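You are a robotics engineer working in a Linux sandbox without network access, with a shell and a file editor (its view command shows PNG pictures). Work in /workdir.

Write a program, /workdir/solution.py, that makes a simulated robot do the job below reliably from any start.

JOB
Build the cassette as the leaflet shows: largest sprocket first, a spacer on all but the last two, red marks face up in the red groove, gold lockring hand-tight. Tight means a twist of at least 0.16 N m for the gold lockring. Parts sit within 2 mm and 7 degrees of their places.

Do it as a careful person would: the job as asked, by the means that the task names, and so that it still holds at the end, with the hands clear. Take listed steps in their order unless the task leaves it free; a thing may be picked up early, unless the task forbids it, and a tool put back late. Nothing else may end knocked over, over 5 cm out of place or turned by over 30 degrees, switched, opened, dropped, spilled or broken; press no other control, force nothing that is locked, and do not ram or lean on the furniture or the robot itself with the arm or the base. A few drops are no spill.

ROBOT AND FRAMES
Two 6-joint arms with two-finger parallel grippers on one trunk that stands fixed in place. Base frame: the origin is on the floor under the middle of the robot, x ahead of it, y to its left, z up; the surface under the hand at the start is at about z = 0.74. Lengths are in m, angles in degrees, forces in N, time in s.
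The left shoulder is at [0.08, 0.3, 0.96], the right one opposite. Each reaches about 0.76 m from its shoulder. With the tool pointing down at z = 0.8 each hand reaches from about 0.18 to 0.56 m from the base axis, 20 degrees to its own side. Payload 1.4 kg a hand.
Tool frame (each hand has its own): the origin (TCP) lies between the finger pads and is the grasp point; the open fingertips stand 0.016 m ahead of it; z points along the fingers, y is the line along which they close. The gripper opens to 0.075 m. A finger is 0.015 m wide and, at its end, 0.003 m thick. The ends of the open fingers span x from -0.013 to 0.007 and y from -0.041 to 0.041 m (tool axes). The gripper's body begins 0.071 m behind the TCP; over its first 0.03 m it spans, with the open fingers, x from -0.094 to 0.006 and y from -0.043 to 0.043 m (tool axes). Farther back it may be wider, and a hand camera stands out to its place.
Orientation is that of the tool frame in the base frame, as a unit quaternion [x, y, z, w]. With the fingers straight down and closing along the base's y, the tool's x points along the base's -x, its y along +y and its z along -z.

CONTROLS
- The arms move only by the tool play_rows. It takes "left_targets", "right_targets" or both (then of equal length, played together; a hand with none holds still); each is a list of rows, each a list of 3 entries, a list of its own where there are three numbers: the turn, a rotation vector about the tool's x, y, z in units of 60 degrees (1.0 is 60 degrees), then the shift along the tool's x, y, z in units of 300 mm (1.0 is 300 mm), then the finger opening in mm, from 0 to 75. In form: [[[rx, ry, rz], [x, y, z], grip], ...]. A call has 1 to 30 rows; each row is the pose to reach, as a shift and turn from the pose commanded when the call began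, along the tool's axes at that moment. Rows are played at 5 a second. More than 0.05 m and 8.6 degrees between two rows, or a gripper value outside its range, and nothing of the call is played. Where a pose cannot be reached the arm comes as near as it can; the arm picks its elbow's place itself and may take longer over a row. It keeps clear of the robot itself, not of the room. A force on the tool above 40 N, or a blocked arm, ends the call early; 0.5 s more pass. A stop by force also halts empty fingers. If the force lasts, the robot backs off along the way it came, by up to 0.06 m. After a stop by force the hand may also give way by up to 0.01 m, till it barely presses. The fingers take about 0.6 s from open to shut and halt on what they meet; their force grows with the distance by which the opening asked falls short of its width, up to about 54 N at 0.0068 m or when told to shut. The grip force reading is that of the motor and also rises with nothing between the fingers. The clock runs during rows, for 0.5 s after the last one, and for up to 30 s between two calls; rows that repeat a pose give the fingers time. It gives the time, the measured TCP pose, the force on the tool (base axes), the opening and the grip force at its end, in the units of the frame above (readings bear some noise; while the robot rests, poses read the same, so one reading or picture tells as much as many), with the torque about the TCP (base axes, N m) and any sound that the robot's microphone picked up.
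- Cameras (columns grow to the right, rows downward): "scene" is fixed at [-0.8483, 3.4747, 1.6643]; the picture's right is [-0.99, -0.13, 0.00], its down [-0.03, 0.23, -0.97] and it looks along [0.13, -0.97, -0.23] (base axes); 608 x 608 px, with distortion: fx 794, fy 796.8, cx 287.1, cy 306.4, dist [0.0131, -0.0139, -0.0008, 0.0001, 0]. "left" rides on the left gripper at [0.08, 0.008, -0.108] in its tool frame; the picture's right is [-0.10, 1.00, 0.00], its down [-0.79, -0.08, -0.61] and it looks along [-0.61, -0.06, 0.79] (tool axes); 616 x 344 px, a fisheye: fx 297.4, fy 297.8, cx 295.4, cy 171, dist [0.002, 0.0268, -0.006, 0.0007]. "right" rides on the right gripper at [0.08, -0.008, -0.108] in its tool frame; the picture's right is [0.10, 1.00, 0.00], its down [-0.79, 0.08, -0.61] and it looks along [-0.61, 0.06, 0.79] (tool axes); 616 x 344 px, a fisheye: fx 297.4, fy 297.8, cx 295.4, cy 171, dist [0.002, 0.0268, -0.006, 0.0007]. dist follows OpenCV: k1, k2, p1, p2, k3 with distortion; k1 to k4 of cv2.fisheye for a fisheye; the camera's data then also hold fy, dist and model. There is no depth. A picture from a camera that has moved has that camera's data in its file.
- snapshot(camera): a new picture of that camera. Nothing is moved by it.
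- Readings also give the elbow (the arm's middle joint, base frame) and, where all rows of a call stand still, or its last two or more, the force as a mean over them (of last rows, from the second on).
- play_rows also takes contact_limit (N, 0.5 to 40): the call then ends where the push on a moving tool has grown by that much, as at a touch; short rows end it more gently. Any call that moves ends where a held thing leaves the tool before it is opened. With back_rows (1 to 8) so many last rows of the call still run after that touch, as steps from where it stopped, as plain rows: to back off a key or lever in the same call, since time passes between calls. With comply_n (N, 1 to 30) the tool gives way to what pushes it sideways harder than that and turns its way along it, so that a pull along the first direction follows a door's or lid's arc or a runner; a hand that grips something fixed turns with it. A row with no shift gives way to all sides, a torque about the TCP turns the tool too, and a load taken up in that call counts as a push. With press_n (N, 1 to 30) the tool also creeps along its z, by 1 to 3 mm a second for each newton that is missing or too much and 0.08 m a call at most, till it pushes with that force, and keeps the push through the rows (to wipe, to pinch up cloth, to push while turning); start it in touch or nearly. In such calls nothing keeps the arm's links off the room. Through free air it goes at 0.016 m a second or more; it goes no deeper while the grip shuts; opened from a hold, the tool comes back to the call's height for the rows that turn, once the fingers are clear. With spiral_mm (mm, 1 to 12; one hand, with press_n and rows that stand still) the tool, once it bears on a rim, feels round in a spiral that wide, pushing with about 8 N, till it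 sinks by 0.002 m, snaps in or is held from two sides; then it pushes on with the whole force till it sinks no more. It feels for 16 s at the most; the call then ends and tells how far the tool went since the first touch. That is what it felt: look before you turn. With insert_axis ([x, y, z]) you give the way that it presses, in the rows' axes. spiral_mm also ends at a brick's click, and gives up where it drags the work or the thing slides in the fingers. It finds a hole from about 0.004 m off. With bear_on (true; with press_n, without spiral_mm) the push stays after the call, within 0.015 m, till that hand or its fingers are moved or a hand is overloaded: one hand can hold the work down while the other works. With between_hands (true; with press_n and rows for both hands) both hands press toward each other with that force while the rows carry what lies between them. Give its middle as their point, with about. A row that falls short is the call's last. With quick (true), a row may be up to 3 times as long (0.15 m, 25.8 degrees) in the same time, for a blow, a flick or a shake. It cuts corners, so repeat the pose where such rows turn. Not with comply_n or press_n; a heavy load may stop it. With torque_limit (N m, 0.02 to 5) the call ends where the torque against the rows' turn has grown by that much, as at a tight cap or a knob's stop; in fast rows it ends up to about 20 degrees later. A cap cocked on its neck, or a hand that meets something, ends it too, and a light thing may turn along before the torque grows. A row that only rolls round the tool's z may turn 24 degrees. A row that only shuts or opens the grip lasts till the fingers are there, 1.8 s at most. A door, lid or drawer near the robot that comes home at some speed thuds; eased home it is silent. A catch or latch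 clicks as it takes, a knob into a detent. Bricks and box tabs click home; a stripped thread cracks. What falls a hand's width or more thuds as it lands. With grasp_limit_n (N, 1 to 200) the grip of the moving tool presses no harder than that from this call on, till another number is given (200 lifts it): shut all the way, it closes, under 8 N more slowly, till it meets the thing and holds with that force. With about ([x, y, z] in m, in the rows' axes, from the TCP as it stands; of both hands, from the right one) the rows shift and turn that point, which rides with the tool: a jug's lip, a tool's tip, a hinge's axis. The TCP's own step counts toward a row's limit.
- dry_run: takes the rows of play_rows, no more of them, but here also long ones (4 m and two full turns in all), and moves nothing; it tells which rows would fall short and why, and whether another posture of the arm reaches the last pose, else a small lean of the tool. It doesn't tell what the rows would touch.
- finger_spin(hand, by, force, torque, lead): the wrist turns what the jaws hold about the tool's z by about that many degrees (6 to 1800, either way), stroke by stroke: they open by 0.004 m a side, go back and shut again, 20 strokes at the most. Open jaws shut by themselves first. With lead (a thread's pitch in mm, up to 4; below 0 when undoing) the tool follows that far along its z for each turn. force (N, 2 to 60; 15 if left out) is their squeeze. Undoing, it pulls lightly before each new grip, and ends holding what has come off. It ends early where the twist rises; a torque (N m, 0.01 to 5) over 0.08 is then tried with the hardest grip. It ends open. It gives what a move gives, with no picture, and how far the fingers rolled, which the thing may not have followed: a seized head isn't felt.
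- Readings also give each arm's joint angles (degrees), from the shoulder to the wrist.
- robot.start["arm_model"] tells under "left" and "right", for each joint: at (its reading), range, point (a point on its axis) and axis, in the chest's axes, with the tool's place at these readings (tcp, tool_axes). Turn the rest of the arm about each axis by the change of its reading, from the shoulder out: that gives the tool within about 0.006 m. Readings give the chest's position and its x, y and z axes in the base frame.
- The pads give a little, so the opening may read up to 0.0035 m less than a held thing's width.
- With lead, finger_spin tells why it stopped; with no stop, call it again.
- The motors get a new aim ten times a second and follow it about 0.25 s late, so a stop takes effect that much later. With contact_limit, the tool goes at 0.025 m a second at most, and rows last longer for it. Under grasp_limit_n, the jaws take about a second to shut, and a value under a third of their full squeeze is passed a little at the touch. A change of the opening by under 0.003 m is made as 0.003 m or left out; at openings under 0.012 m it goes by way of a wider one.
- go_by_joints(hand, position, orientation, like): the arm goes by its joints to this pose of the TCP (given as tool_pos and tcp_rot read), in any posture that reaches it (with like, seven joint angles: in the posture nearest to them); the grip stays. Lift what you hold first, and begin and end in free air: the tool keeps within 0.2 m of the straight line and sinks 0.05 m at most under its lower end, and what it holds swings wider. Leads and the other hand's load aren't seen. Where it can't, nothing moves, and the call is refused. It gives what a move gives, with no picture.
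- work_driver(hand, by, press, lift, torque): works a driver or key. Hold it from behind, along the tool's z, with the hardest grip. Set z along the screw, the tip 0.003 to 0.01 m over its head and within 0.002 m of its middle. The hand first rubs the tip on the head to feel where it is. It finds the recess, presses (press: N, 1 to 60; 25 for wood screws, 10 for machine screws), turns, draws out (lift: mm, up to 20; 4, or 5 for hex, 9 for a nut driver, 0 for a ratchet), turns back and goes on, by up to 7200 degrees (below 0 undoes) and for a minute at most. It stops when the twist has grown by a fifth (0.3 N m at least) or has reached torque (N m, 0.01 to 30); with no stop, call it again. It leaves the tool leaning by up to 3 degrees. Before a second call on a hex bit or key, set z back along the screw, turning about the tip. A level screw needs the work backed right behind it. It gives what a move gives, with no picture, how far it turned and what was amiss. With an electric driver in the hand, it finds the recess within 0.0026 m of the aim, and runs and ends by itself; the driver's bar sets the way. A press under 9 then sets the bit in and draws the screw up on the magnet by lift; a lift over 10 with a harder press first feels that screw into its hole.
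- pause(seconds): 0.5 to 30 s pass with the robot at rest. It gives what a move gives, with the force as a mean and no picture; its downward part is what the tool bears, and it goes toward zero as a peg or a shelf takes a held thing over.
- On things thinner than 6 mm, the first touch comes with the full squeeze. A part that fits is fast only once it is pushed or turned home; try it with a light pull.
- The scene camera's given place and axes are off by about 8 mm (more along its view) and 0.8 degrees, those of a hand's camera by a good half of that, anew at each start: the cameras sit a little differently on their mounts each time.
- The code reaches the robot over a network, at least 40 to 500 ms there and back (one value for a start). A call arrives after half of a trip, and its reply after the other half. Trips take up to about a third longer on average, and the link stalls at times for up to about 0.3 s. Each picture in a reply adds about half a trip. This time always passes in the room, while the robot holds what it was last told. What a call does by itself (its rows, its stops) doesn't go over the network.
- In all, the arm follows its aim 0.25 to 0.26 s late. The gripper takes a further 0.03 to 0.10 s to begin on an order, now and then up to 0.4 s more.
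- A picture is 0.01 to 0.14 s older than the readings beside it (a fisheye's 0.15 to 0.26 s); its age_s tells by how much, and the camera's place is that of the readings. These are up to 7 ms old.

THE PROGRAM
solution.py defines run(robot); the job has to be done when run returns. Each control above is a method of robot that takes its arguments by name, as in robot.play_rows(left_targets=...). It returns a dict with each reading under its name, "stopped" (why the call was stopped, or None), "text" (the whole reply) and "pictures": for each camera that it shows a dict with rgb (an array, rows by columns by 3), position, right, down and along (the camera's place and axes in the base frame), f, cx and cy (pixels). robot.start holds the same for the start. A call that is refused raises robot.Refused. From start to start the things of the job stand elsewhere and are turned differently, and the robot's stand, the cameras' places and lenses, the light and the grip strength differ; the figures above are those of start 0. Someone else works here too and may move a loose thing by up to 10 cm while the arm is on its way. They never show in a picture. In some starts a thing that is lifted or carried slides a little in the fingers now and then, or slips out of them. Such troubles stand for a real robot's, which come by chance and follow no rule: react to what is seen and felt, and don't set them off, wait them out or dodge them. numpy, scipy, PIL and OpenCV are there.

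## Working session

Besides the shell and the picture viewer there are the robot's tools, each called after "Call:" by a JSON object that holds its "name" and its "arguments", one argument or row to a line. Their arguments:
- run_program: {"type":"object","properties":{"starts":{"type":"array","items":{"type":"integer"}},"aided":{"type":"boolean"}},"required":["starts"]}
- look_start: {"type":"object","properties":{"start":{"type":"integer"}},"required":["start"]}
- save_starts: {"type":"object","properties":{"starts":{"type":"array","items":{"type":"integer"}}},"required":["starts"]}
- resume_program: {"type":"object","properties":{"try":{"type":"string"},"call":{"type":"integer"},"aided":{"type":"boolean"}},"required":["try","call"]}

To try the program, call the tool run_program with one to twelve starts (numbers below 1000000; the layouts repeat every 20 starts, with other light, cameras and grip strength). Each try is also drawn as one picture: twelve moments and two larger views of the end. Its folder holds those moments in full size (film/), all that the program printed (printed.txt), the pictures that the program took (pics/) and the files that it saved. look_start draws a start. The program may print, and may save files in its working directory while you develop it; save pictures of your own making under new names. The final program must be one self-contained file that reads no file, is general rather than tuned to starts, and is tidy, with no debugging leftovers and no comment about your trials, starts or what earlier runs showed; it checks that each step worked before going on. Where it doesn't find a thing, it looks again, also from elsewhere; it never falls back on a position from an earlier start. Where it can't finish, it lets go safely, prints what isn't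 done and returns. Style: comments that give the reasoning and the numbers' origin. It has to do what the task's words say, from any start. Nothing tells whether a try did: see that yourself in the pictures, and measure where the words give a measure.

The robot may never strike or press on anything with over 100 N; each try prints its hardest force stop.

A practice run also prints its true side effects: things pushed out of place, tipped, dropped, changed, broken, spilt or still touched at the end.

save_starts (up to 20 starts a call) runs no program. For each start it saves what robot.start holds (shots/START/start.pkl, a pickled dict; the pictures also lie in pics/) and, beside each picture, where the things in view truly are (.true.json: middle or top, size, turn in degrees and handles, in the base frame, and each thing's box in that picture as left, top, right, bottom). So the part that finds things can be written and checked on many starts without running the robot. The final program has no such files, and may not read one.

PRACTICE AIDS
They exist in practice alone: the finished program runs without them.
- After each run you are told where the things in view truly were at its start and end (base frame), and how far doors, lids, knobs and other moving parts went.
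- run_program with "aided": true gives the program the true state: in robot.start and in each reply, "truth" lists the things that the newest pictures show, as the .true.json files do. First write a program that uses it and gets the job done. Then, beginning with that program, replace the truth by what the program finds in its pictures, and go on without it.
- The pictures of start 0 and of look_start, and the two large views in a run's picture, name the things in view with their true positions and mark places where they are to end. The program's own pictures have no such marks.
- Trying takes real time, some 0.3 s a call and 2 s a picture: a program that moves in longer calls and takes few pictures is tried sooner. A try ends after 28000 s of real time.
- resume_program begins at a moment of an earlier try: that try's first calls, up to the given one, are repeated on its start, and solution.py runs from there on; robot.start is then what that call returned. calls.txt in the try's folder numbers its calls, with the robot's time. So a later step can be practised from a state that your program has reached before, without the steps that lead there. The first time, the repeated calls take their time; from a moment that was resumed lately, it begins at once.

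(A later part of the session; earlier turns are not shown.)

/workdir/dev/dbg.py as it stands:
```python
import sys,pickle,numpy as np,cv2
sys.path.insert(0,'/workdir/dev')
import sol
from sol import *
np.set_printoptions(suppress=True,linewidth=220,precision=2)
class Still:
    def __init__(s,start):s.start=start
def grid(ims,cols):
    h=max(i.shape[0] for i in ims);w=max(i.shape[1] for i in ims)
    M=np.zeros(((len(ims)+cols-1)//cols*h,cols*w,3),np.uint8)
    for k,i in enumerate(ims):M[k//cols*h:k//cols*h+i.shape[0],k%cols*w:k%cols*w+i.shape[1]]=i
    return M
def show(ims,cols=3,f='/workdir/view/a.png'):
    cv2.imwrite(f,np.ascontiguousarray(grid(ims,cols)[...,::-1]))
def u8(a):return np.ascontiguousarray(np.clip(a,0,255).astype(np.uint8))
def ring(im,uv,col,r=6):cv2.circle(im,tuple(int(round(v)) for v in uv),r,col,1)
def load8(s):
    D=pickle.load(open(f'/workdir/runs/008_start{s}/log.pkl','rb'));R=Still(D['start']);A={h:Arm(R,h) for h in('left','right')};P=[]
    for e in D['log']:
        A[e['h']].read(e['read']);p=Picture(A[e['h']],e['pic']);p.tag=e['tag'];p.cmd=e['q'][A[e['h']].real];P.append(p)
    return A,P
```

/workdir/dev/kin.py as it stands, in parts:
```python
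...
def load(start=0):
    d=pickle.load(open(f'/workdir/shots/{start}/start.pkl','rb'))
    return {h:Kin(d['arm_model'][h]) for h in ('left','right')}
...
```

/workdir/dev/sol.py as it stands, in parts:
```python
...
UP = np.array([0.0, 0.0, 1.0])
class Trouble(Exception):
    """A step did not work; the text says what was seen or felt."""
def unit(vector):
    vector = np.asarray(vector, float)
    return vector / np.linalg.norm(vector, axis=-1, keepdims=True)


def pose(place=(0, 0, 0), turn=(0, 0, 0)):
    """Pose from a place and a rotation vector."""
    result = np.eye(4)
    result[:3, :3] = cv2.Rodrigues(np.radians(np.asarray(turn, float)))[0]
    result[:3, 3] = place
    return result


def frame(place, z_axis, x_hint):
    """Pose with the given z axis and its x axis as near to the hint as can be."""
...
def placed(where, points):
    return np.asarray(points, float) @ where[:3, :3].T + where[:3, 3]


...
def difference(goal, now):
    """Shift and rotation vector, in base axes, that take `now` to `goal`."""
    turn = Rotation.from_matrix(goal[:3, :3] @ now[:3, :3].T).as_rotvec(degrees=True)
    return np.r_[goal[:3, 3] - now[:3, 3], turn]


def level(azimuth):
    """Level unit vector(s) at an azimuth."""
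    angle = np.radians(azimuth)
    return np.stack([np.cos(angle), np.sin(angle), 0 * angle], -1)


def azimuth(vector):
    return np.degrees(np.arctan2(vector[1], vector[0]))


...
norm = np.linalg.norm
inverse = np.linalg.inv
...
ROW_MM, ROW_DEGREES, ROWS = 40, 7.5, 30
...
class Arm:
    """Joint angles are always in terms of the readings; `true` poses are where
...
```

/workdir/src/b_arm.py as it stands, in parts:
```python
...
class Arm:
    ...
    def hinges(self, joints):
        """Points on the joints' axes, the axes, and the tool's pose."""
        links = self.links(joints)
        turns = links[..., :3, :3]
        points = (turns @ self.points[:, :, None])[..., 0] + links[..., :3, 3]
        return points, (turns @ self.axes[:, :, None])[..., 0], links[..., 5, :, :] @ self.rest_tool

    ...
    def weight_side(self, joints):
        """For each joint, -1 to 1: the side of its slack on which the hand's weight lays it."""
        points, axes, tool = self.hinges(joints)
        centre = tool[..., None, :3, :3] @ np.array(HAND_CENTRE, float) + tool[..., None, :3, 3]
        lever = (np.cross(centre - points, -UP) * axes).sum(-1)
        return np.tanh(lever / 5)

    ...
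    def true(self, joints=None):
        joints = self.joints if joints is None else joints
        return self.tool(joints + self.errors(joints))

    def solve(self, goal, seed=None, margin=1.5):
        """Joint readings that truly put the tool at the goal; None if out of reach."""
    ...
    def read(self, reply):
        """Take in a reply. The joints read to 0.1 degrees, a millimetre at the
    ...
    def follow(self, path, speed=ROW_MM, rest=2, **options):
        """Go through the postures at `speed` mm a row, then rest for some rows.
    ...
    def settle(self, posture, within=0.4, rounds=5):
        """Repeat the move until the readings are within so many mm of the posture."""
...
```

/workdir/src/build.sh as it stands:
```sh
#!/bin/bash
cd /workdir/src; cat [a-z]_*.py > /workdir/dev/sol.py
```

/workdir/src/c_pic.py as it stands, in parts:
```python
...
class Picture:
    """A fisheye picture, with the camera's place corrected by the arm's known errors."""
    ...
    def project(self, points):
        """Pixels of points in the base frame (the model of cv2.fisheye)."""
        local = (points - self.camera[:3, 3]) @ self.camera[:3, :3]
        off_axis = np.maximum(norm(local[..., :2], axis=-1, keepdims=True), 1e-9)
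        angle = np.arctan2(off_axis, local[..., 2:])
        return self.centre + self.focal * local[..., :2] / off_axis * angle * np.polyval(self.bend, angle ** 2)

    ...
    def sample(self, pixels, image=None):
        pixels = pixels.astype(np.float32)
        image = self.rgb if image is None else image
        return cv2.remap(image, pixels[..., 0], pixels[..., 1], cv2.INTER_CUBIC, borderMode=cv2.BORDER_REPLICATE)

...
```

View /workdir/view/a.png

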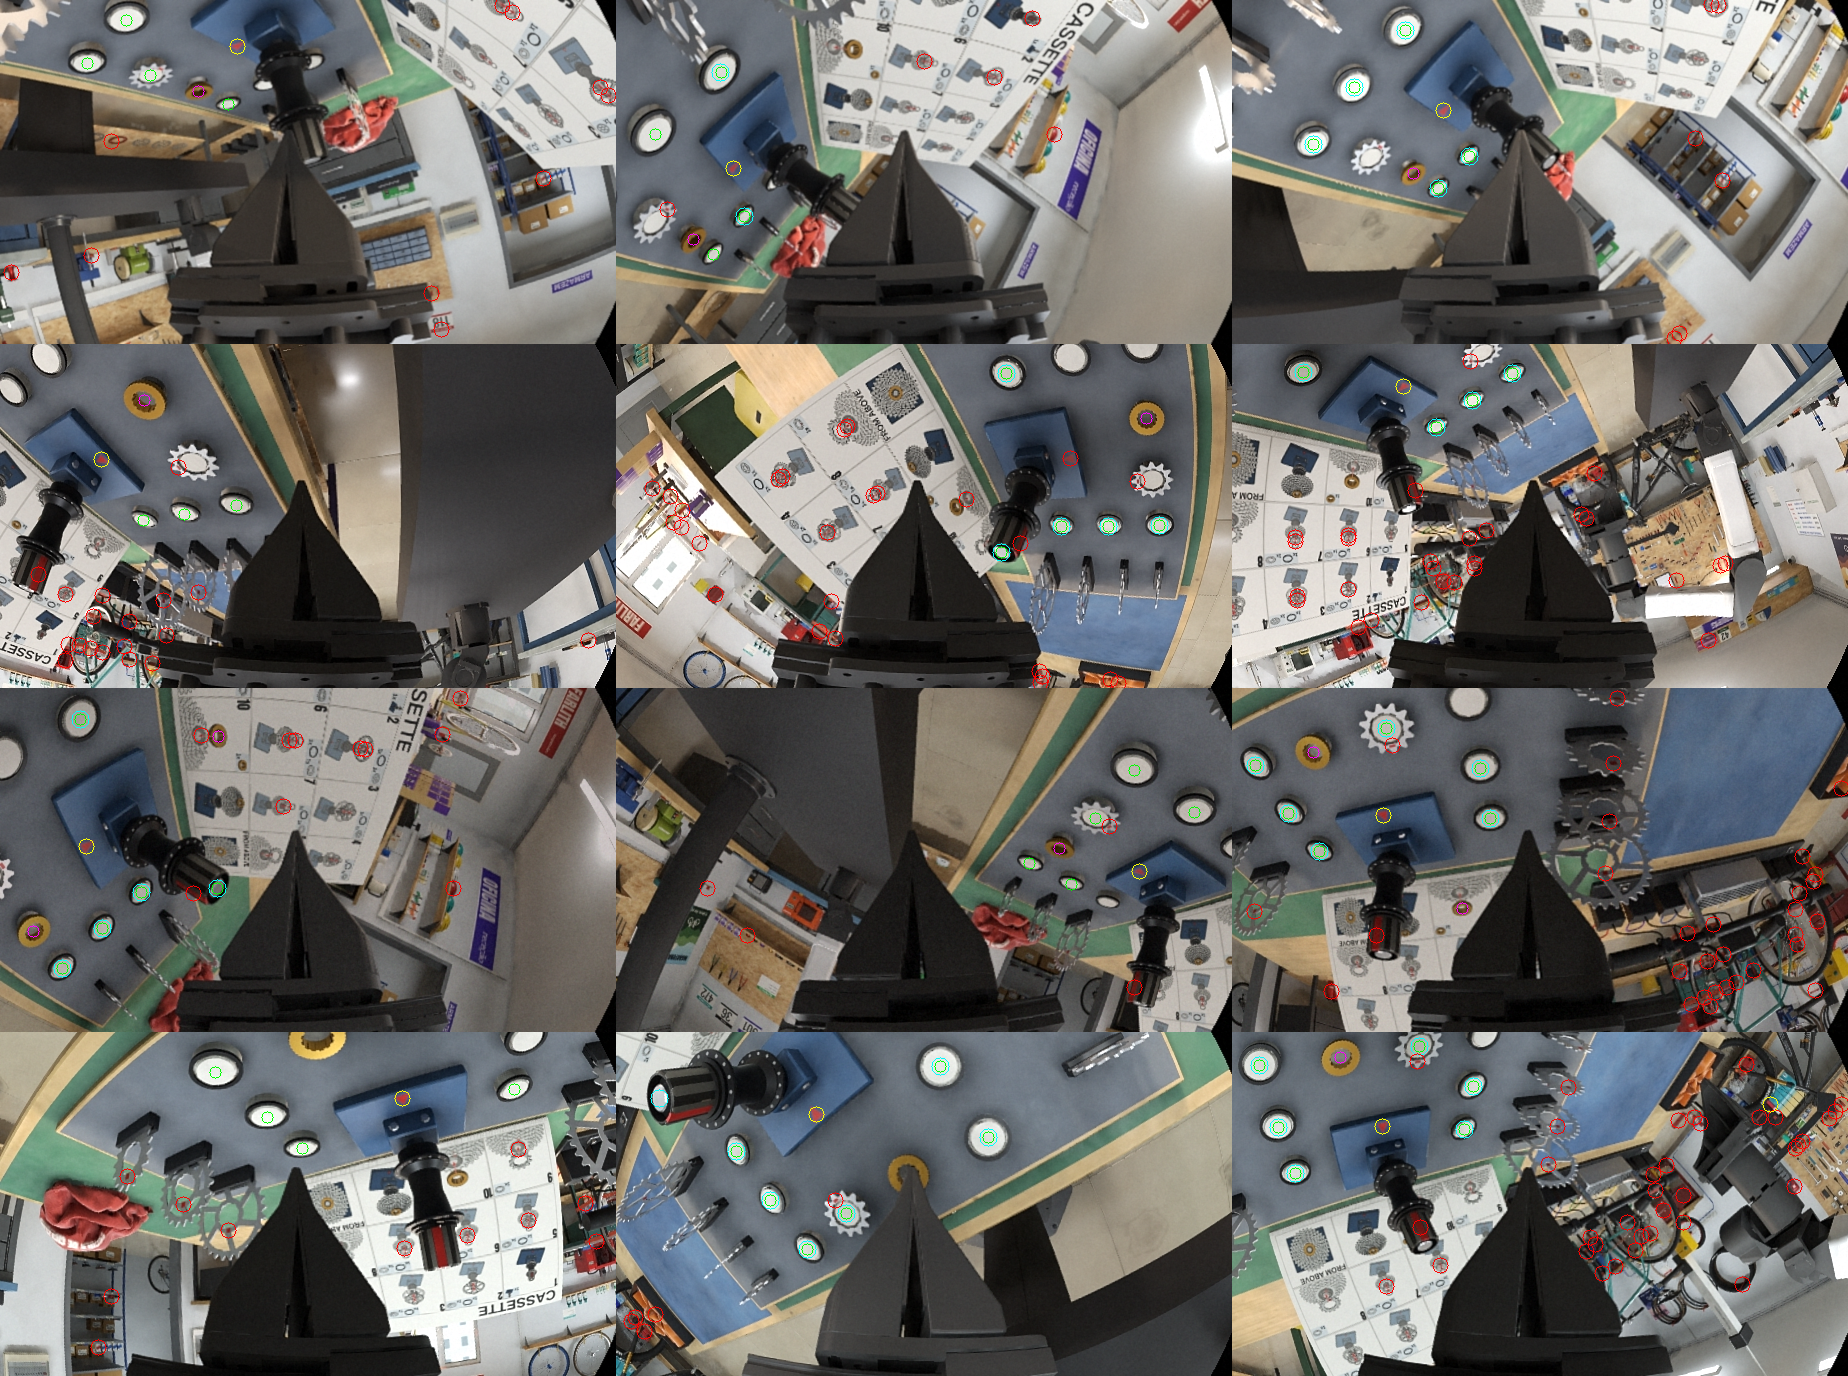

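```bash
cd /workdir/src; cat > f_room.py <<'E'


# ---------------------------------------------------------------------------
# Keeping clear
# ---------------------------------------------------------------------------

# Spheres (x, y, z, radius) that cover the hand and one finger, in tool axes; from
# the given sizes and from pictures that one hand took of the other.
HAND = np.array([[-20, 20, -75, 28], [-20, -20, -75, 28], [-70, 20, -78, 30], [-70, -20, -78, 30],
                 [-44, 0, -115, 36], [-44, 0, -160, 38], [15, 0, -118, 13], [50, 0, -118, 12], [88, 0, -118, 21]], float)
FINGER = np.array([[3, 2, 11, 5], [-3, 3, -2, 10], [-10, 5, -20, 17], [-20, 8, -44, 25], [-58, 6, -54, 20]], float)
# Spheres on the arm: link, the two joints between which it lies, how far along, radius.
LIMBS = [(1, 1, 2, 0.5, 45), (1, 1, 2, 1.0, 60), (2, 2, 3, 0.25, 60), (2, 2, 3, 0.5, 52),
         (2, 2, 3, 0.75, 45), (2, 2, 3, 1.0, 48), (3, 3, 4, 0.6, 38)]


def spheres(arm, joints, load=None):
    """Middles and radii of the spheres that cover an arm and its load, for a stack of postures."""
    points, axes, tool = arm.hinges(joints + arm.offset)
    fingers = [FINGER * (1, side, 1, 1) + (0, side * max(arm.grip, arm.opening) / 2, 0, 0) for side in (1, -1)]
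    hand = np.vstack([HAND] + fingers + ([] if load is None else [load]))
    middles = [hand[:, :3] @ np.swapaxes(tool[..., :3, :3], -1, -2) + tool[..., None, :3, 3]]
    middles += [points[..., [a], :] * (1 - share) + points[..., [b], :] * share for _, a, b, share, _ in LIMBS]
    middles.append(points[..., [4], :] + 22 * axes[..., [4], :])          # the wrist's outer motor
    return np.concatenate(middles, -2), np.r_[hand[:, 3], [limb[4] for limb in LIMBS], 40]


class Room:
    """Upright boxes (pose, low corner, high corner) that the hands stay out of."""

    def __init__(self, arms):
        self.arms = arms
        self.boxes = {"trunk": (pose(), (-200, -210, 0), (130, 210, 1100))}
        self.load = {side: None for side in arms}
        self.random = np.random.default_rng(0)

    def clearance(self, arm, joints, others=None, ignore=()):
        """Least distance of the arm from everything else, for each posture."""
        middles, radii = spheres(arm, joints, self.load[arm.side])
        least = np.inf
        for name, (where, low, high) in self.boxes.items():
            if name not in ignore:
                local = placed(inverse(where), middles)
                gaps = norm(np.maximum(0, np.maximum(np.subtract(low, local), local - high)), axis=-1) - radii
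                if name == "trunk":                   # the arm's root stands on it
                    gaps = gaps[..., :-len(LIMBS) - 1]
                least = np.minimum(least, gaps.min(-1))
        if others is None:
            other = next(other for other in self.arms.values() if other is not arm)
            others = spheres(other, other.joints, self.load[other.side])
        gaps = norm(middles[..., None, :] - others[0], axis=-1) - radii[:, None] - others[1]
        return np.minimum(least, gaps.min((-1, -2)))

    def route(self, arm, goal, margin):
        """Postures that lead to the goal through free air: straight, else by one or two random waypoints."""
        start = arm.joints
        at_start, at_goal = self.clearance(arm, np.array([start, goal]))

        def free(a, b):
            way = np.linspace(a, b, int(abs(b - a).max() / 2.5) + 3)
            # Near its ends the way may be as tight as the ends themselves are.
            need = np.minimum(at_start - 2 + 0.7 * abs(way - start).max(1), at_goal - 2 + 0.7 * abs(way - goal).max(1))
            return (self.clearance(arm, way) >= np.minimum(need, margin)).all()

        if free(start, goal):
            return [goal]
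        from_start, to_goal = [], []
        for attempt in range(600):
            share = self.random.uniform(0, 1)
            spread = self.random.normal(size=6) * (4 + attempt / 15)
            via = np.clip(start + share * (goal - start) + spread, arm.low + 4, arm.high - 4)
            if self.clearance(arm, via) < margin:
                continue
            first, last = free(start, via), free(via, goal)
            if first and last:
                return [via, goal]
            if first or last:
                for known in (to_goal if first else from_start)[-5:]:
                    if free(via, known):
                        return [via, known, goal] if first else [known, via, goal]
                (from_start if first else to_goal).append(via)
        raise Trouble(f"the {arm.side} arm finds no free way")

    def travel(self, arm, goal, margin=20, speed=ROW_MM, within=None):
        if not arm.follow(self.route(arm, goal, margin), speed, rest=3):
            raise Trouble(f"the {arm.side} hand met something on its way")
        if within:
            arm.settle(goal, within)


def hand_pose(place, heading, dip, roll):
    """Tool pointing along a heading and dipping below the level. At roll 0 the
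    camera hangs below it; at roll 90 the camera is on its left."""
    ahead = level(heading) * np.cos(np.radians(dip)) - UP * np.sin(np.radians(dip))
    left = level(heading + 90)
    return frame(place, ahead, np.cross(left, ahead) * np.cos(np.radians(roll)) + left * np.sin(np.radians(roll)))


def reach(arm, goal, margin=4):
    """The posture, elbow up, that puts the tool at the goal; None if there is none."""
    bearing = azimuth(goal[:3, 3] - 150 * goal[:3, 2] - arm.points[0])
    ahead, left = level(bearing), level(bearing + 90)
    dip = np.degrees(np.arctan2(-goal[2, 2], goal[:3, 2] @ ahead))
    seed = np.clip([-bearing, 40, 90, dip - 40, 90 + np.degrees(np.arcsin(goal[:3, 2] @ left)), 0], arm.low + 5, arm.high - 5)
    now = arm.tool(seed)
    seed[5] = -np.degrees(np.arctan2(goal[:3, 0] @ now[:3, 1], goal[:3, 0] @ now[:3, 0]))
    return arm.solve(goal, np.clip(seed, arm.low + 5, arm.high - 5), margin)
E
./build.sh; cat > /tmp/r.py <<'E'
import sys;sys.path.insert(0,'/workdir/dev')
from dbg import *
import time
R=Still(pickle.load(open('/workdir/shots/13/start.pkl','rb')));A={h:Arm(R,h) for h in('left','right')}
L=A['left'];print(L.given_mount,L.joints, L.true())
print(hand_pose((0,0,0),0,0,90)[:3,:3],hand_pose((0,0,0),0,90,0)[:3,:3])
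print(reach(L,hand_pose((400,300,883),0,90,0)),reach(L,hand_pose((400,300,883),0,90,60)),reach(L,hand_pose((500,100,950),0,10,0)),L.solve(hand_pose((500,100,950),0,10,0)))
for nm,hub in dict(A=(601,20),B=(501,20),C=(551,-30),D=(501,-30)).items():
  hub=np.r_[hub,919.]
  for h,a in A.items():
    s=a.outward
    print(nm,h)
    for hd in (0,-20,-35):
      for roll in (90,-90):
        g=hand_pose(hub-level(hd*s)*45,hd*s,0,roll*s);q=reach(a,g,1);print('   flat',hd,roll,None if q is None else q.round())
    for dip in (70,60,55,50,45,40,30,15):
        ok=[hd for hd in range(-100,60,5) if all(reach(a,hand_pose(hub+[0,0,z]+[0,0,8],hd*s,dip,0)) is not None for z in (-5,20))]
        if ok:print('   dip',dip,ok[0],ok[-1],reach(a,hand_pose(hub+[0,0,8],ok[len(ok)//2]*s,dip,0)).round())
E
timeout 500 python /tmp/r.py
```

```text
[[  -0.1    -0.79   -0.61   80.23]
 [   1.     -0.08   -0.06    8.46]
 [   0.     -0.61    0.79 -107.55]
 [   0.      0.      0.      1.  ]] [ 0.21 27.09 93.6  58.93 90.3  -0.2 ] [[ -1.     0.01   0.01 399.18]
 [  0.01   1.     0.01 299.8 ]
 [ -0.01   0.01  -1.   881.14]
 [  0.     0.     0.     1.  ]]
[[ 0. -0.  1.]
 [ 1.  0.  0.]
 [-0.  1.  0.]] [[-1.  0.  0.]
 [ 0.  1.  0.]
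 [-0.  0. -1.]]
[ 0.01 27.5  92.61 59.89 90.    0.01] [  6.03  23.31  98.77  57.92  90.   -53.97] [ 35.18  16.24 131.64 -45.7  124.58   6.98] [ 35.18  16.24 131.64 -45.7  124.58   6.98]
A left
   flat 0 90 [ 45.  53. 102. -66. 135. -90.]
   flat 0 -90 [ 36.  47. 119. -75. 126.  90.]
   flat -20 90 [ 37.  47. 117. -74. 107. -90.]
   flat -20 -90 [ 25.  46. 122. -77.  95.  90.]
   flat -35 90 [ 30.  45. 122. -77.  85. -90.]
   flat -35 -90 [ 17.  47. 117. -74.  72.  90.]
   dip 50 -40 -15 [28. 56. 41. 43. 92.  2.]
   dip 45 -60 5 [28. 49. 56. 30. 92.  2.]
   dip 40 -70 15 [28. 44. 68. 18. 92.  2.]
   dip 30 -80 25 [28. 39. 84. -3. 93.  1.]
   dip 15 -90 35 [ 28.  37. 100. -32.  93.   1.]
A right
   flat 0 90 [ 48.  58.  93. -60. 138. -90.]
   flat 0 -90 None
   flat -20 90 [ 41.  50. 110. -70. 111. -90.]
   flat -20 -90 None
   flat -35 90 [ 34.  48. 116. -74.  89. -90.]
   flat -35 -90 None
   dip 45 -50 -15 [31. 56. 44. 36. 90.  0.]
   dip 40 -65 0 [31. 50. 58. 23. 91.  0.]
   dip 30 -80 15 [31. 43. 77.  0. 91.  0.]
   dip 15 -90 30 [ 31.  40.  94. -30.  91.   0.]
B left
   flat 0 90 [ 55.  46. 121. -77. 145. -90.]
   flat 0 -90 None
   flat -20 90 None
   flat -20 -90 None
   flat -35 90 None
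   flat -35 -90 None
   dip 60 -90 25 [33. 40. 66. 45. 91.  2.]
   dip 55 -95 30 [33. 35. 76. 35. 92.  2.]
   dip 50 -100 35 [33. 31. 84. 25. 92.  2.]
   dip 45 -100 35 [33. 27. 92. 16. 92.  2.]
   dip 40 -100 35 [33. 24. 99.  7. 92.  2.]
   dip 30 -100 40 [ 33.  21. 111. -12.  93.   2.]
   dip 15 -100 40 [ 33.  22. 125. -42.  93.   1.]
B right
   flat 0 90 [ 58.  49. 112. -71. 148. -90.]
   flat 0 -90 None
   flat -20 90 [ 52.  43. 129. -82. 122. -90.]
   flat -20 -90 None
   flat -35 90 None
   flat -35 -90 None
   dip 60 -75 5 [36. 46. 54. 50. 91.  1.]
   dip 55 -85 15 [37. 40. 66. 39. 94.  5.]
   dip 50 -90 20 [37. 36. 76. 29. 94.  5.]
   dip 45 -95 25 [36. 32. 85. 18. 91.  1.]
   dip 40 -100 30 [36. 29. 92.  9. 91.  1.]
   dip 30 -100 30 [ 36.  25. 105. -10.  91.   1.]
   dip 15 -100 35 [ 38.  26. 119. -40.  98.   2.]
C left
   flat 0 90 [ 53.  54. 100. -65. 143. -90.]
   flat 0 -90 [ 46.  46. 120. -76. 136.  90.]
   flat -20 90 [ 47.  47. 118. -75. 117. -90.]
   flat -20 -90 [ 35.  44. 127. -81. 105.  90.]
   flat -35 90 [ 40.  44. 125. -80.  95. -90.]
   flat -35 -90 [ 27.  45. 125. -79.  82.  90.]
   dip 55 -35 -30 [34. 57. 36. 52. 92.  4.]
   dip 50 -65 0 [34. 49. 54. 38. 93.  3.]
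   dip 45 -75 10 [35. 44. 65. 26. 93.  3.]
   dip 40 -85 15 [34. 40. 75. 15. 89. -1.]
   dip 30 -90 25 [35. 35. 90. -5. 94.  2.]
   dip 15 -100 30 [ 34.  34. 106. -35.  89.  -0.]
C right
   flat 0 90 [ 48.  48. 115. -73. 138. -90.]
   flat 0 -90 None
   flat -20 90 [ 41.  43. 129. -82. 111. -90.]
   flat -20 -90 None
   flat -35 90 [ 32.  41. 135. -86.  87. -90.]
   flat -35 -90 None
   dip 60 -50 -5 [29. 52. 44. 54. 92.  4.]
   dip 55 -70 10 [29. 45. 59. 42. 89. -1.]
   dip 50 -80 20 [29. 40. 70. 31. 89. -1.]
   dip 45 -85 25 [29. 36. 79. 21. 89. -1.]
   dip 40 -90 30 [29. 32. 87. 11. 89. -1.]
   dip 30 -95 35 [ 28.  28. 100.  -9.  89.  -1.]
   dip 15 -95 40 [ 30.  28. 115. -38.  95.   1.]
D left
   flat 0 90 [ 58.  50. 109. -70. 148. -90.]
   flat 0 -90 [ 51.  43. 129. -82. 141.  90.]
   flat -20 90 [ 53.  44. 127. -81. 123. -90.]
   flat -20 -90 None
   flat -35 90 [ 45.  41. 135. -86. 100. -90.]
   flat -35 -90 [ 31.  41. 136. -87.  86.  90.]
   dip 60 -70 -5 [37. 48. 50. 51. 91.  2.]
   dip 55 -85 10 [37. 42. 63. 40. 91.  2.]
   dip 50 -90 20 [37. 37. 74. 29. 91.  2.]
   dip 45 -95 20 [37. 33. 82. 19. 92.  2.]
   dip 40 -100 25 [37. 30. 90. 10. 92.  1.]
   dip 30 -100 30 [ 37.  27. 103. -10.  92.   1.]
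   dip 15 -100 35 [ 39.  27. 117. -39.  99.   2.]
D right
   flat 0 90 [ 54.  45. 123. -78. 144. -90.]
   flat 0 -90 None
   flat -20 90 None
   flat -20 -90 None
   flat -35 90 None
   flat -35 -90 None
   dip 70 -60 -5 [32. 52. 42. 67. 91.  1.]
   dip 60 -90 30 [32. 38. 68. 44. 91.  1.]
   dip 55 -90 35 [32. 33. 77. 34. 94.  6.]
   dip 50 -80 35 [33. 30. 85. 26. 99. 10.]
   dip 45 -100 40 [32. 26. 94. 15. 91.  1.]
   dip 40 -100 40 [ 32.  23. 101.   6.  91.   1.]
   dip 30 -100 40 [ 32.  20. 113. -13.  92.   1.]
   dip 15 -100 40 [ 32.  21. 127. -43.  92.   1.]
```

```bash
cd /workdir/src; python - <<'E'
import re
s=open('f_room.py').read()
old=s[s.index('    seed = np.clip([-bearing'):]
new='''    swing = np.degrees(np.arcsin(np.clip(goal[:3, 2] @ left, -1, 1)))
    # The right arm's joints read as the mirror image of the left arm's.
    seed = np.clip([-bearing * arm.outward, 40, 90, dip - 40, 90 + swing * arm.outward, 0], arm.low + 5, arm.high - 5)
    now = arm.tool(seed)
    seed[5] = -arm.outward * np.degrees(np.arctan2(goal[:3, 0] @ now[:3, 1], goal[:3, 0] @ now[:3, 0]))
    return arm.solve(goal, np.clip(seed, arm.low + 5, arm.high - 5), margin)
'''
open('f_room.py','w').write(s.replace(old,new))
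E
./build.sh; cat >> /workdir/dev/dbg.py <<'E'
LAY=dict(A=(601,20),B=(501,20),C=(551,-30),D=(501,-30))
def lay(s):
    s%=20
    return 'A' if s in(0,4) else 'B' if s in(1,5,8) else 'C' if s in(2,6,9,11) else 'D'
RACK={32:(35,245,822),24:(-35,245,806),18:(-100,244,795),14:(-160,243,787),28:(15,-245,814),21:(-65,-245,800),16:(-140,-247,791)}
E
cat > /tmp/r.py <<'E'
import sys;sys.path.insert(0,'/workdir/dev')
from dbg import *
import time
st=pickle.load(open('/workdir/shots/13/start.pkl','rb'));R=Still(st);A={h:Arm(R,h) for h in('left','right')}
print(A['right'].axes,A['right'].tool(np.array([20,30,90,30,110,30.])),A['left'].tool(np.array([20,30,90,30,110,30.])))
rng=np.random.default_rng(0)
for nm,hub in LAY.items():
  hub=np.r_[hub,919.]
  room=Room(A);room.boxes['table']=(pose(),(0,-900,0),(1500,900,780));room.boxes['hub']=(pose(hub),(-68,-68,-200),(68,68,25))
  room.boxes['leaf']=(pose(hub*[1,1,0]+[115,0,745],(0,29,0)),(0,-180,-50),(200,180,310))
  for h,o in (('left','right'),('right','left')):
    w=A[h];a=A[o];s=w.outward;a.grip=a.opening=0;w.grip=w.opening=45
    W=[reach(w,hand_pose(hub+[-50,0,z],0,0,90*s),1) for z in (0,30)]+[reach(w,hand_pose(hub+[0,0,z],-32*s,45,0),1) for z in (5,25)]
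    m,r=spheres(w,np.array(W));oth=(m.reshape(-1,3),np.tile(r,4))
    Q=rng.uniform([0,-10,28,-80,10,-110],[70,70,150,80,170,110],(300000,6))
    C=a.tool(Q)@a.mount;d=hub-C[:,:3,3];L=norm(d,axis=1);el=np.degrees(np.arcsin(-d[:,2]/L));dc=np.einsum('nij,ni->nj',C[:,:3,:3],d)/L[:,None]
    th=np.arccos(dc[:,2]);uv=unit(dc[:,:2])*th[:,None]*297
    ok=(L>110)&(L<200)&(el>45)&(abs(uv[:,0])<220)&(abs(uv[:,1])<105)&((uv[:,1]<-90)|(abs(uv[:,0])>80+.6*(uv[:,1]+40)))
    I=np.where(ok)[0];cl=room.clearance(a,Q[I],oth);I=I[cl>20];cl=cl[cl>20]
    print(nm,'observer',o,ok.sum(),len(I))
    for k in np.argsort(-el[I])[:5]:
        i=I[k];T=a.tool(Q[i]);hd=azimuth(T[:3,2]);dip=-np.degrees(np.arcsin(T[2,2]));T0=hand_pose((0,0,0),hd,dip,0);roll=np.degrees(np.arctan2(T[:3,0]@level(hd+90),T[:3,0]@T0[:3,0]))
        print('   el %.0f L %.0f az %.0f uv %s clear %.0f head %.0f dip %.0f roll %.0f'%(el[i],L[i],azimuth(-d[i]),uv[i].round(),cl[k],hd,dip,roll),Q[i].round())
E
timeout 500 python /tmp/r.py
```

```text
[[ 0.    0.    1.  ]
 [ 0.    1.    0.  ]
 [ 0.    1.    0.  ]
 [ 0.    1.    0.  ]
 [-1.    0.   -0.  ]
 [ 0.   -0.01 -1.  ]] [[  -0.79    0.27    0.56  523.68]
 [   0.21    0.96   -0.16 -169.76]
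 [  -0.58   -0.01   -0.81  893.23]
 [   0.      0.      0.      1.  ]] [[ -0.79  -0.27   0.56 523.51]
 [ -0.21   0.96   0.16 169.82]
 [ -0.58   0.01  -0.81 893.13]
 [  0.     0.     0.     1.  ]]
A observer right 56 3
   el 65 L 180 az -104 uv [-195.  -86.] clear 28 head 58 dip 26 roll 130 [ 12.  67.  33.  25.  50. 106.]
   el 52 L 172 az -125 uv [-132. -101.] clear 26 head 67 dip 24 roll 113 [12. 67. 31. 28. 42. 84.]
   el 52 L 187 az -152 uv [-203.  -89.] clear 23 head 33 dip 10 roll 112 [ 16.  36.  97. -32.  74. 109.]
A observer left 85 0
B observer right 160 1
   el 50 L 187 az -133 uv [-188.  -82.] clear 26 head 56 dip 11 roll 111 [ 15.  30. 106. -32.  50. 102.]
B observer left 196 2
   el 66 L 197 az 29 uv [219. -59.] clear 35 head -65 dip 46 roll -153 [ 12.  58.  39.  54.  56. 108.]
   el 48 L 198 az 101 uv [180. -89.] clear 20 head -91 dip 12 roll -107 [ 9. 61. 37. 46. 14. 53.]
C observer right 153 1
   el 64 L 195 az -120 uv [-187.  -76.] clear 22 head 71 dip 24 roll 114 [10. 55. 45. 33. 36. 77.]
C observer left 104 0
D observer right 226 3
   el 66 L 190 az -118 uv [-182.  -88.] clear 28 head 71 dip 28 roll 114 [11. 42. 66. 28. 40. 75.]
   el 47 L 186 az -120 uv [-151.  -79.] clear 21 head 75 dip 14 roll 110 [ 8. 38. 87. -3. 27. 80.]
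   el 45 L 166 az -156 uv [ 198. -103.] clear 24 head 52 dip 84 roll 108 [16. 33. 74. 68. 87. 73.]
D observer left 165 2
   el 59 L 198 az 126 uv [166. -79.] clear 35 head -55 dip 21 roll -125 [ 16.  29. 101. -13.  54. 108.]
   el 55 L 198 az 89 uv [215. -65.] clear 45 head -80 dip 10 roll -128 [ 14.  55.  62.  -4.  25. 106.]
```

```bash
cd /workdir/src; cat > /tmp/r.py <<'E'
import sys;sys.path.insert(0,'/workdir/dev')
from dbg import *
import time
st=pickle.load(open('/workdir/shots/13/start.pkl','rb'));R=Still(st);A={h:Arm(R,h) for h in('left','right')}
rng=np.random.default_rng(0)
for nm,hub in LAY.items():
  hub=np.r_[hub,919.]
  room=Room(A);room.boxes['table']=(pose(),(0,-900,0),(1500,900,780));room.boxes['hub']=(pose(hub),(-68,-68,-200),(68,68,25))
  room.boxes['leaf']=(pose(hub*[1,1,0]+[115,0,745],(0,29,0)),(0,-180,-50),(200,180,310))
  for h,o in (('left','right'),('right','left')):
    w=A[h];a=A[o];s=w.outward;a.grip=a.opening=0;w.grip=w.opening=45
    W=[reach(w,hand_pose(hub+[-50,0,z],0,0,90*s),1) for z in (0,30)]+[reach(w,hand_pose(hub+[0,0,z],-32*s,45,0),1) for z in (5,25)]
    m,r=spheres(w,np.array(W));oth=(m.reshape(-1,3),np.tile(r,4))
    def ev(Q):
        C=a.tool(Q)@a.mount;d=hub-C[:,:3,3];L=norm(d,axis=1);el=np.degrees(np.arcsin(-d[:,2]/L));dc=np.einsum('nij,ni->nj',C[:,:3,:3],d)/L[:,None]
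        th=np.arccos(dc[:,2]);uv=unit(dc[:,:2])*th[:,None]*297;cl=room.clearance(a,Q,oth)
        pos=lambda x:np.maximum(x,0)
        cost=pos(80-el)+.15*pos(L-150)+pos(abs(uv[:,0])-220)*.5+pos(abs(uv[:,1])-105)*.5+.5*np.minimum(pos(uv[:,1]+90),pos(80+.6*(uv[:,1]+40)-abs(uv[:,0])))+pos(25-cl)*2
        return cost,el,L,d,uv,cl
    lo,hi=a.low+8,a.high-8
    print(nm,'observer',o);res=[]
    for roll in (-100,-50,0,50,100):
      for yaw in (50,120):
        q=np.array([25,35,70,20,yaw,roll]);Q=np.clip(q+rng.normal(size=(150,6))*20,lo,hi)
        for it in range(25):
            c=ev(Q)[0];E=Q[np.argsort(c)[:20]];Q=np.clip(np.vstack([E[:1],rng.multivariate_normal(E.mean(0),np.cov(E.T)*1.5+.05*np.eye(6),149)]),lo,hi)
        res.append((c.min(),E[0]))
    last=[]
    for c,q in sorted(res,key=lambda r:r[0])[:7]:
        if any(abs(q-l).max()<25 for l in last):continue
        last.append(q);c,el,L,d,uv,cl=[v[0] for v in ev(q[None])]
        T=a.tool(q);hd=azimuth(T[:3,2]);dip=-np.degrees(np.arcsin(T[2,2]));T0=hand_pose((0,0,0),hd,dip,0);roll=np.degrees(np.arctan2(T[:3,0]@level(hd+90),T[:3,0]@T0[:3,0]))
        print('   c %.0f el %.0f L %.0f az %.0f uv %s clear %.0f head %.0f dip %.0f roll %.0f'%(c,el,L,azimuth(-d),uv.round(),cl,hd,dip,roll),q.round())
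E
timeout 550 python /tmp/r.py
```

```text
A observer right
   c 13 el 72 L 188 az -98 uv [-170. -101.] clear 25 head 49 dip 41 roll 135 [ 13.  64.  27.  45.  64. 110.]
   c 27 el 67 L 246 az -129 uv [  37. -105.] clear 25 head 80 dip 55 roll 172 [ 13.  55.  29.  80.  58. 110.]
   c 40 el 75 L 381 az -114 uv [220. -57.] clear 25 head 47 dip 28 roll -102 [  35.   38.   29.   52.   79. -108.]
A observer left
   c 6 el 80 L 192 az 111 uv [203. -81.] clear 26 head -36 dip 39 roll -126 [ 12.  52.  48.  33.  71. 110.]
   c 25 el 68 L 235 az 122 uv [ 99. -89.] clear 25 head -61 dip 41 roll -138 [ 8. 59. 28. 59. 53. 97.]
   c 36 el 72 L 335 az 85 uv [-218.  -77.] clear 25 head -60 dip 31 roll 90 [  25.   40.   29.   57.   61. -110.]
   c 37 el 65 L 297 az 67 uv [-220.  104.] clear 25 head -89 dip -2 roll 119 [  13.   37.   81.  -38.   14. -110.]
B observer right
   c 8 el 76 L 177 az -34 uv [-202.  -60.] clear 25 head 68 dip 44 roll 142 [ 18.  61.  35.  51.  57. 102.]
   c 25 el 68 L 231 az -130 uv [  78. -103.] clear 26 head 100 dip 60 roll 177 [16. 38. 59. 79. 60. 94.]
   c 33 el 81 L 373 az -102 uv [ 220. -101.] clear 25 head 60 dip 39 roll -96 [  43.   33.   27.   70.   77. -107.]
B observer left
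   c 4 el 80 L 180 az 34 uv [202. -51.] clear 25 head -61 dip 45 roll -138 [ 15.  48.  56.  41.  59. 102.]
   c 21 el 73 L 242 az 134 uv [ -89. -104.] clear 25 head -100 dip 60 roll 164 [ 13.  29.  69.  80.  60. 110.]
   c 30 el 80 L 351 az 69 uv [-219. -105.] clear 25 head -66 dip 41 roll 88 [  35.   34.   27.   74.   67. -109.]
C observer right
   c 8 el 76 L 178 az -30 uv [-205.  -81.] clear 25 head 48 dip 52 roll 137 [ 12.  61.  28.  58.  69. 108.]
   c 13 el 73 L 187 az -88 uv [-199.  -34.] clear 27 head 65 dip 28 roll 138 [ 10.  55.  52.  26.  44. 104.]
   c 27 el 74 L 289 az -145 uv [-117.  -91.] clear 25 head 44 dip 45 roll 129 [ 12.  28.  64.  48.  68. 105.]
   c 34 el 80 L 374 az -110 uv [219. -98.] clear 25 head 56 dip 37 roll -97 [  34.   33.   29.   68.   73. -110.]
C observer left
   c 6 el 80 L 191 az 104 uv [ 180. -101.] clear 25 head -43 dip 45 roll -126 [ 18.  47.  52.  38.  73. 108.]
   c 34 el 74 L 338 az 76 uv [-217.  -74.] clear 25 head -64 dip 33 roll 92 [  33.   39.   29.   59.   65. -110.]
D observer right
   c 8 el 77 L 178 az -26 uv [-205.  -51.] clear 25 head 72 dip 44 roll 142 [13. 62. 31. 58. 52. 94.]
   c 8 el 77 L 179 az -22 uv [-204.  -63.] clear 25 head 51 dip 51 roll 140 [ 14.  44.  62.  42.  67. 109.]
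   c 22 el 73 L 248 az -121 uv [  73. -102.] clear 25 head 98 dip 57 roll -164 [ 10.  30.  69.  80.  57. 109.]
   c 33 el 82 L 369 az -91 uv [ 219. -104.] clear 25 head 55 dip 40 roll -92 [  38.   31.   29.   72.   77. -103.]
D observer left
   c 4 el 80 L 180 az 34 uv [174. -61.] clear 25 head -67 dip 49 roll -143 [ 20.  58.  37.  55.  61. 104.]
   c 6 el 80 L 191 az 106 uv [177. -71.] clear 25 head -51 dip 41 roll -131 [ 20.  37.  74.  25.  67. 109.]
   c 31 el 80 L 356 az 79 uv [-219.  -96.] clear 25 head -66 dip 38 roll 92 [  40.   35.   27.   69.   70. -110.]
```

```bash
cd /workdir/src; cat > /tmp/r.py <<'E'
import sys;sys.path.insert(0,'/workdir/dev')
from dbg import *
import time
st=pickle.load(open('/workdir/shots/13/start.pkl','rb'));R=Still(st);A={h:Arm(R,h) for h in('left','right')}
rng=np.random.default_rng(0);a=A['left'];A['right'].joints=np.array([-10,-20,120,60,90,0.])
room=Room(A);room.boxes['low']=(pose(),(0,-900,0),(1500,900,850));room.boxes['kit']=(pose(),(420,-400,0),(1500,400,925));room.boxes['leaf']=(pose((615,0,745),(0,29,0)),(0,-230,-50),(300,230,310))
hubs=[np.r_[x,y,0.] for x in(501,601) for y in(-25,25)]
LM=np.array([[x,y,765.5] for x in(-155,-80,-5) for y in(-122,122)]+[[-145,42,767],[-145,-42,768],[-40,0,768],[0,0,919]]+[[x,abs(y),z+20] for x,y,z in RACK.values()])
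NR=np.array([[0,0,1]]*10+[[-1,0,0]]*7,float)
def pix(C,P):
    l=(P-C[...,None,:3,3])@C[...,:3,:3];r=norm(l[...,:2],axis=-1,keepdims=True);return l[...,:2]/r*np.arctan2(r,l[...,2:])*297
def vis(C,P):
    uv=pix(C,P);d=C[...,None,:3,3]-P;u,v=abs(uv[...,0]),uv[...,1]
    return (u<275)&(v>-150)&(v<100)&((v<-50)|(u<60)|(u>105+.85*(v+50)))&((unit(d)*NR).sum(-1)>.5)&(norm(d,axis=-1)<430)
cand=[]
for _ in range(60000):
    c=(rng.integers(25,60)*10,rng.integers(0,32)*10,rng.integers(90,115)*10),rng.integers(-9,4)*10,rng.integers(0,10)*10,rng.integers(-5,6)*30
    T=hand_pose(*c);C=T@a.mount
    V=np.array([vis(C,LM+h) for h in hubs])
    if V[:,:10].sum(1).min()<4 or V[:,7:9].sum()<6:continue
    q=reach(a,T,8)
    if q is None or room.clearance(a,q)<35:continue
    cand.append((c,q,V))
print(len(cand))
def J(q,f):
    def g(x):
        T=a.tool(q+x[:6]+x[6:12]*a.weight_side(q)+x[19:25]);return f(pose(x[12:15],(0,0,x[15]))@T,x)
    z=np.zeros(25);g0=g(z);return np.array([(g(z+1e-3*e)-g0)/1e-3 for e in np.eye(25)]).T
info=[]
for c,q,V in cand:
    I=[]
    for k in (0,3):
        j=J(q,lambda T,x:pix(T@pose(turn=np.r_[x[16:19]])@a.mount,(LM+hubs[k])[V[k]]).ravel())
        S=j[:,19:]@j[:,19:].T*.12**2+np.eye(len(j))*.4**2;I.append(j[:,:19].T@np.linalg.solve(S,j[:,:19]))
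    info.append(I)
info=np.array(info)
h=np.r_[551,0,0.];W=[hand_pose(h+[-50,0,925],0,0,90),hand_pose(h+[0,0,925],-30,45,0),hand_pose(h+[-155,122,770],-20,45,0),hand_pose(h+[-5,122,770],-20,45,0),hand_pose(h+[-160,245,820],0,90,-90),hand_pose(h+[-35,245,850],0,90,-90)]
W=[reach(a,T,1) for T in W]+[np.array([18,47,52,38,73,108.])];print(W)
JW=np.vstack([J(q,lambda T,x:difference(T,a.tool(q))*[1,1,1,3,3,3])[:,:19] for q in W])
P0=np.diag(1/np.r_[[4]*6,[.3]*6,[50]*3,5,[.4]*3]**2);Vs=np.array([c[2] for c in cand])
def cost(sel):
    M=P0+info[sel].sum(0);v=np.mean([np.trace(JW@np.linalg.solve(m,JW.T)) for m in M])/len(W)
    n=Vs[sel].sum(0);return v+.1*np.maximum(0,3-n[:,:10]).mean(0).sum()+.25*np.maximum(0,3-n[:,10:]).mean(0).sum(),v,n
sel=[]
for k in range(8):sel.append(min(range(len(cand)),key=lambda i:cost(sel+[i])[0]))
for it in range(2):
    for k in range(8):sel[k]=min(range(len(cand)),key=lambda i:cost(sel[:k]+sel[k+1:]+[i])[0])
print(cost(sel))
for i in sorted(sel,key=lambda i:cand[i][1][5]):print([np.array(v).tolist() for v in cand[i][0]],cand[i][1].round(),cand[i][2].sum(0))
E
timeout 550 python /tmp/r.py
```

```text
233
[array([ 51.4 ,  49.58, 109.  , -68.57, 141.42, -89.99]), array([31.68, 39.34, 73.13, 22.54, 91.2 ,  1.2 ]), array([ 30.24,  25.37, 142.57, -32.48,  97.23,   7.29]), array([ 20.15,  43.63, 105.68, -14.31,  90.11,   0.11]), array([  1.9 ,  22.99, 115.25,  41.75,  90.01,  91.91]), array([ 1.38, 45.88, 70.15, 63.97, 90.  , 91.39]), array([ 18.,  47.,  52.,  38.,  73., 108.])]
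(np.float64(3.923611504835329), np.float64(3.086111504835329), array([[2, 4, 3, 8, 2, 8, 4, 5, 8, 3, 4, 3, 3, 0, 4, 3, 2],
       [2, 4, 5, 8, 4, 7, 5, 6, 8, 4, 4, 3, 3, 1, 3, 3, 2],
       [3, 8, 2, 7, 2, 1, 8, 6, 4, 4, 3, 5, 4, 3, 3, 4, 3],
       [6, 8, 2, 4, 2, 2, 8, 8, 6, 2, 2, 3, 3, 3, 2, 3, 3]]))
[[500, 10, 1000], -20, 70, 120] [  40.   41.   48.   71.   97. -101.] [2 4 4 3 4 2 3 3 4 3 0 0 0 0 0 0 0]
[[500, 10, 1000], -20, 70, 120] [  40.   41.   48.   71.   97. -101.] [2 4 4 3 4 2 3 3 4 3 0 0 0 0 0 0 0]
[[350, 100, 960], -90, 90, -30] [ 37.  27.  75.  77.  90. -23.] [1 3 1 4 0 4 4 4 2 0 3 2 1 0 2 1 0]
[[320, 110, 950], -40, 60, -30] [ 31.  -7. 121.  36.  85.  22.] [3 2 1 4 0 2 2 4 2 0 2 4 4 3 2 4 4]
[[370, 180, 940], 30, 60, 30] [ 31.   8. 107.  50. 116.  27.] [1 2 0 4 1 3 3 3 3 0 4 4 4 2 4 4 2]
[[330, 40, 920], -10, 60, 0] [ 48.  10. 109.  36. 108.  34.] [4 2 2 4 1 2 2 4 3 0 2 3 4 2 2 4 4]
[[580, 30, 1010], -40, 60, -120] [ 21.  50.  35.  66.  80. 103.] [0 3 0 3 0 2 4 2 4 4 0 0 0 0 0 0 0]
[[450, 120, 1010], -40, 30, -120] [ 10.  -2. 131.  -6.  64. 104.] [0 4 0 2 0 1 4 2 4 3 2 1 0 0 2 0 0]
```

```bash
cd /workdir/src; cat > /tmp/r.py <<'E'
import sys;sys.path.insert(0,'/workdir/dev')
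from dbg import *
# rectify the fingers into the plane x=+7 of the tool frame, nominal mount
ims=[]
for s,h in ((13,'left'),(5,'left'),(0,'right'),(2,'right')):
    st=pickle.load(open(f'/workdir/shots/{s}/start.pkl','rb'));a=Arm(Still(st),h);p=Picture(a,st['pictures'][h])
    y=np.arange(-75,75,1/6);z=np.arange(30,-70,-1/6)
    P=np.stack(np.broadcast_arrays(7.,y[None],z[:,None]),-1)
    im=u8(255*(p.sample(p.project(placed(p.tool,P))).clip(0)/255)**.6)
    for yy in range(-70,71,10):im[:,int((yy+75)*6)]=im[:,int((yy+75)*6)]*.7+[0,76,0]
    for zz in range(-60,30,10):im[int((30-zz)*6)]=im[int((30-zz)*6)]*.7+[0,76,0]
    ims.append(im)
show(ims,2)
E
timeout 550 python /tmp/r.py
```

```text
(no output)
```

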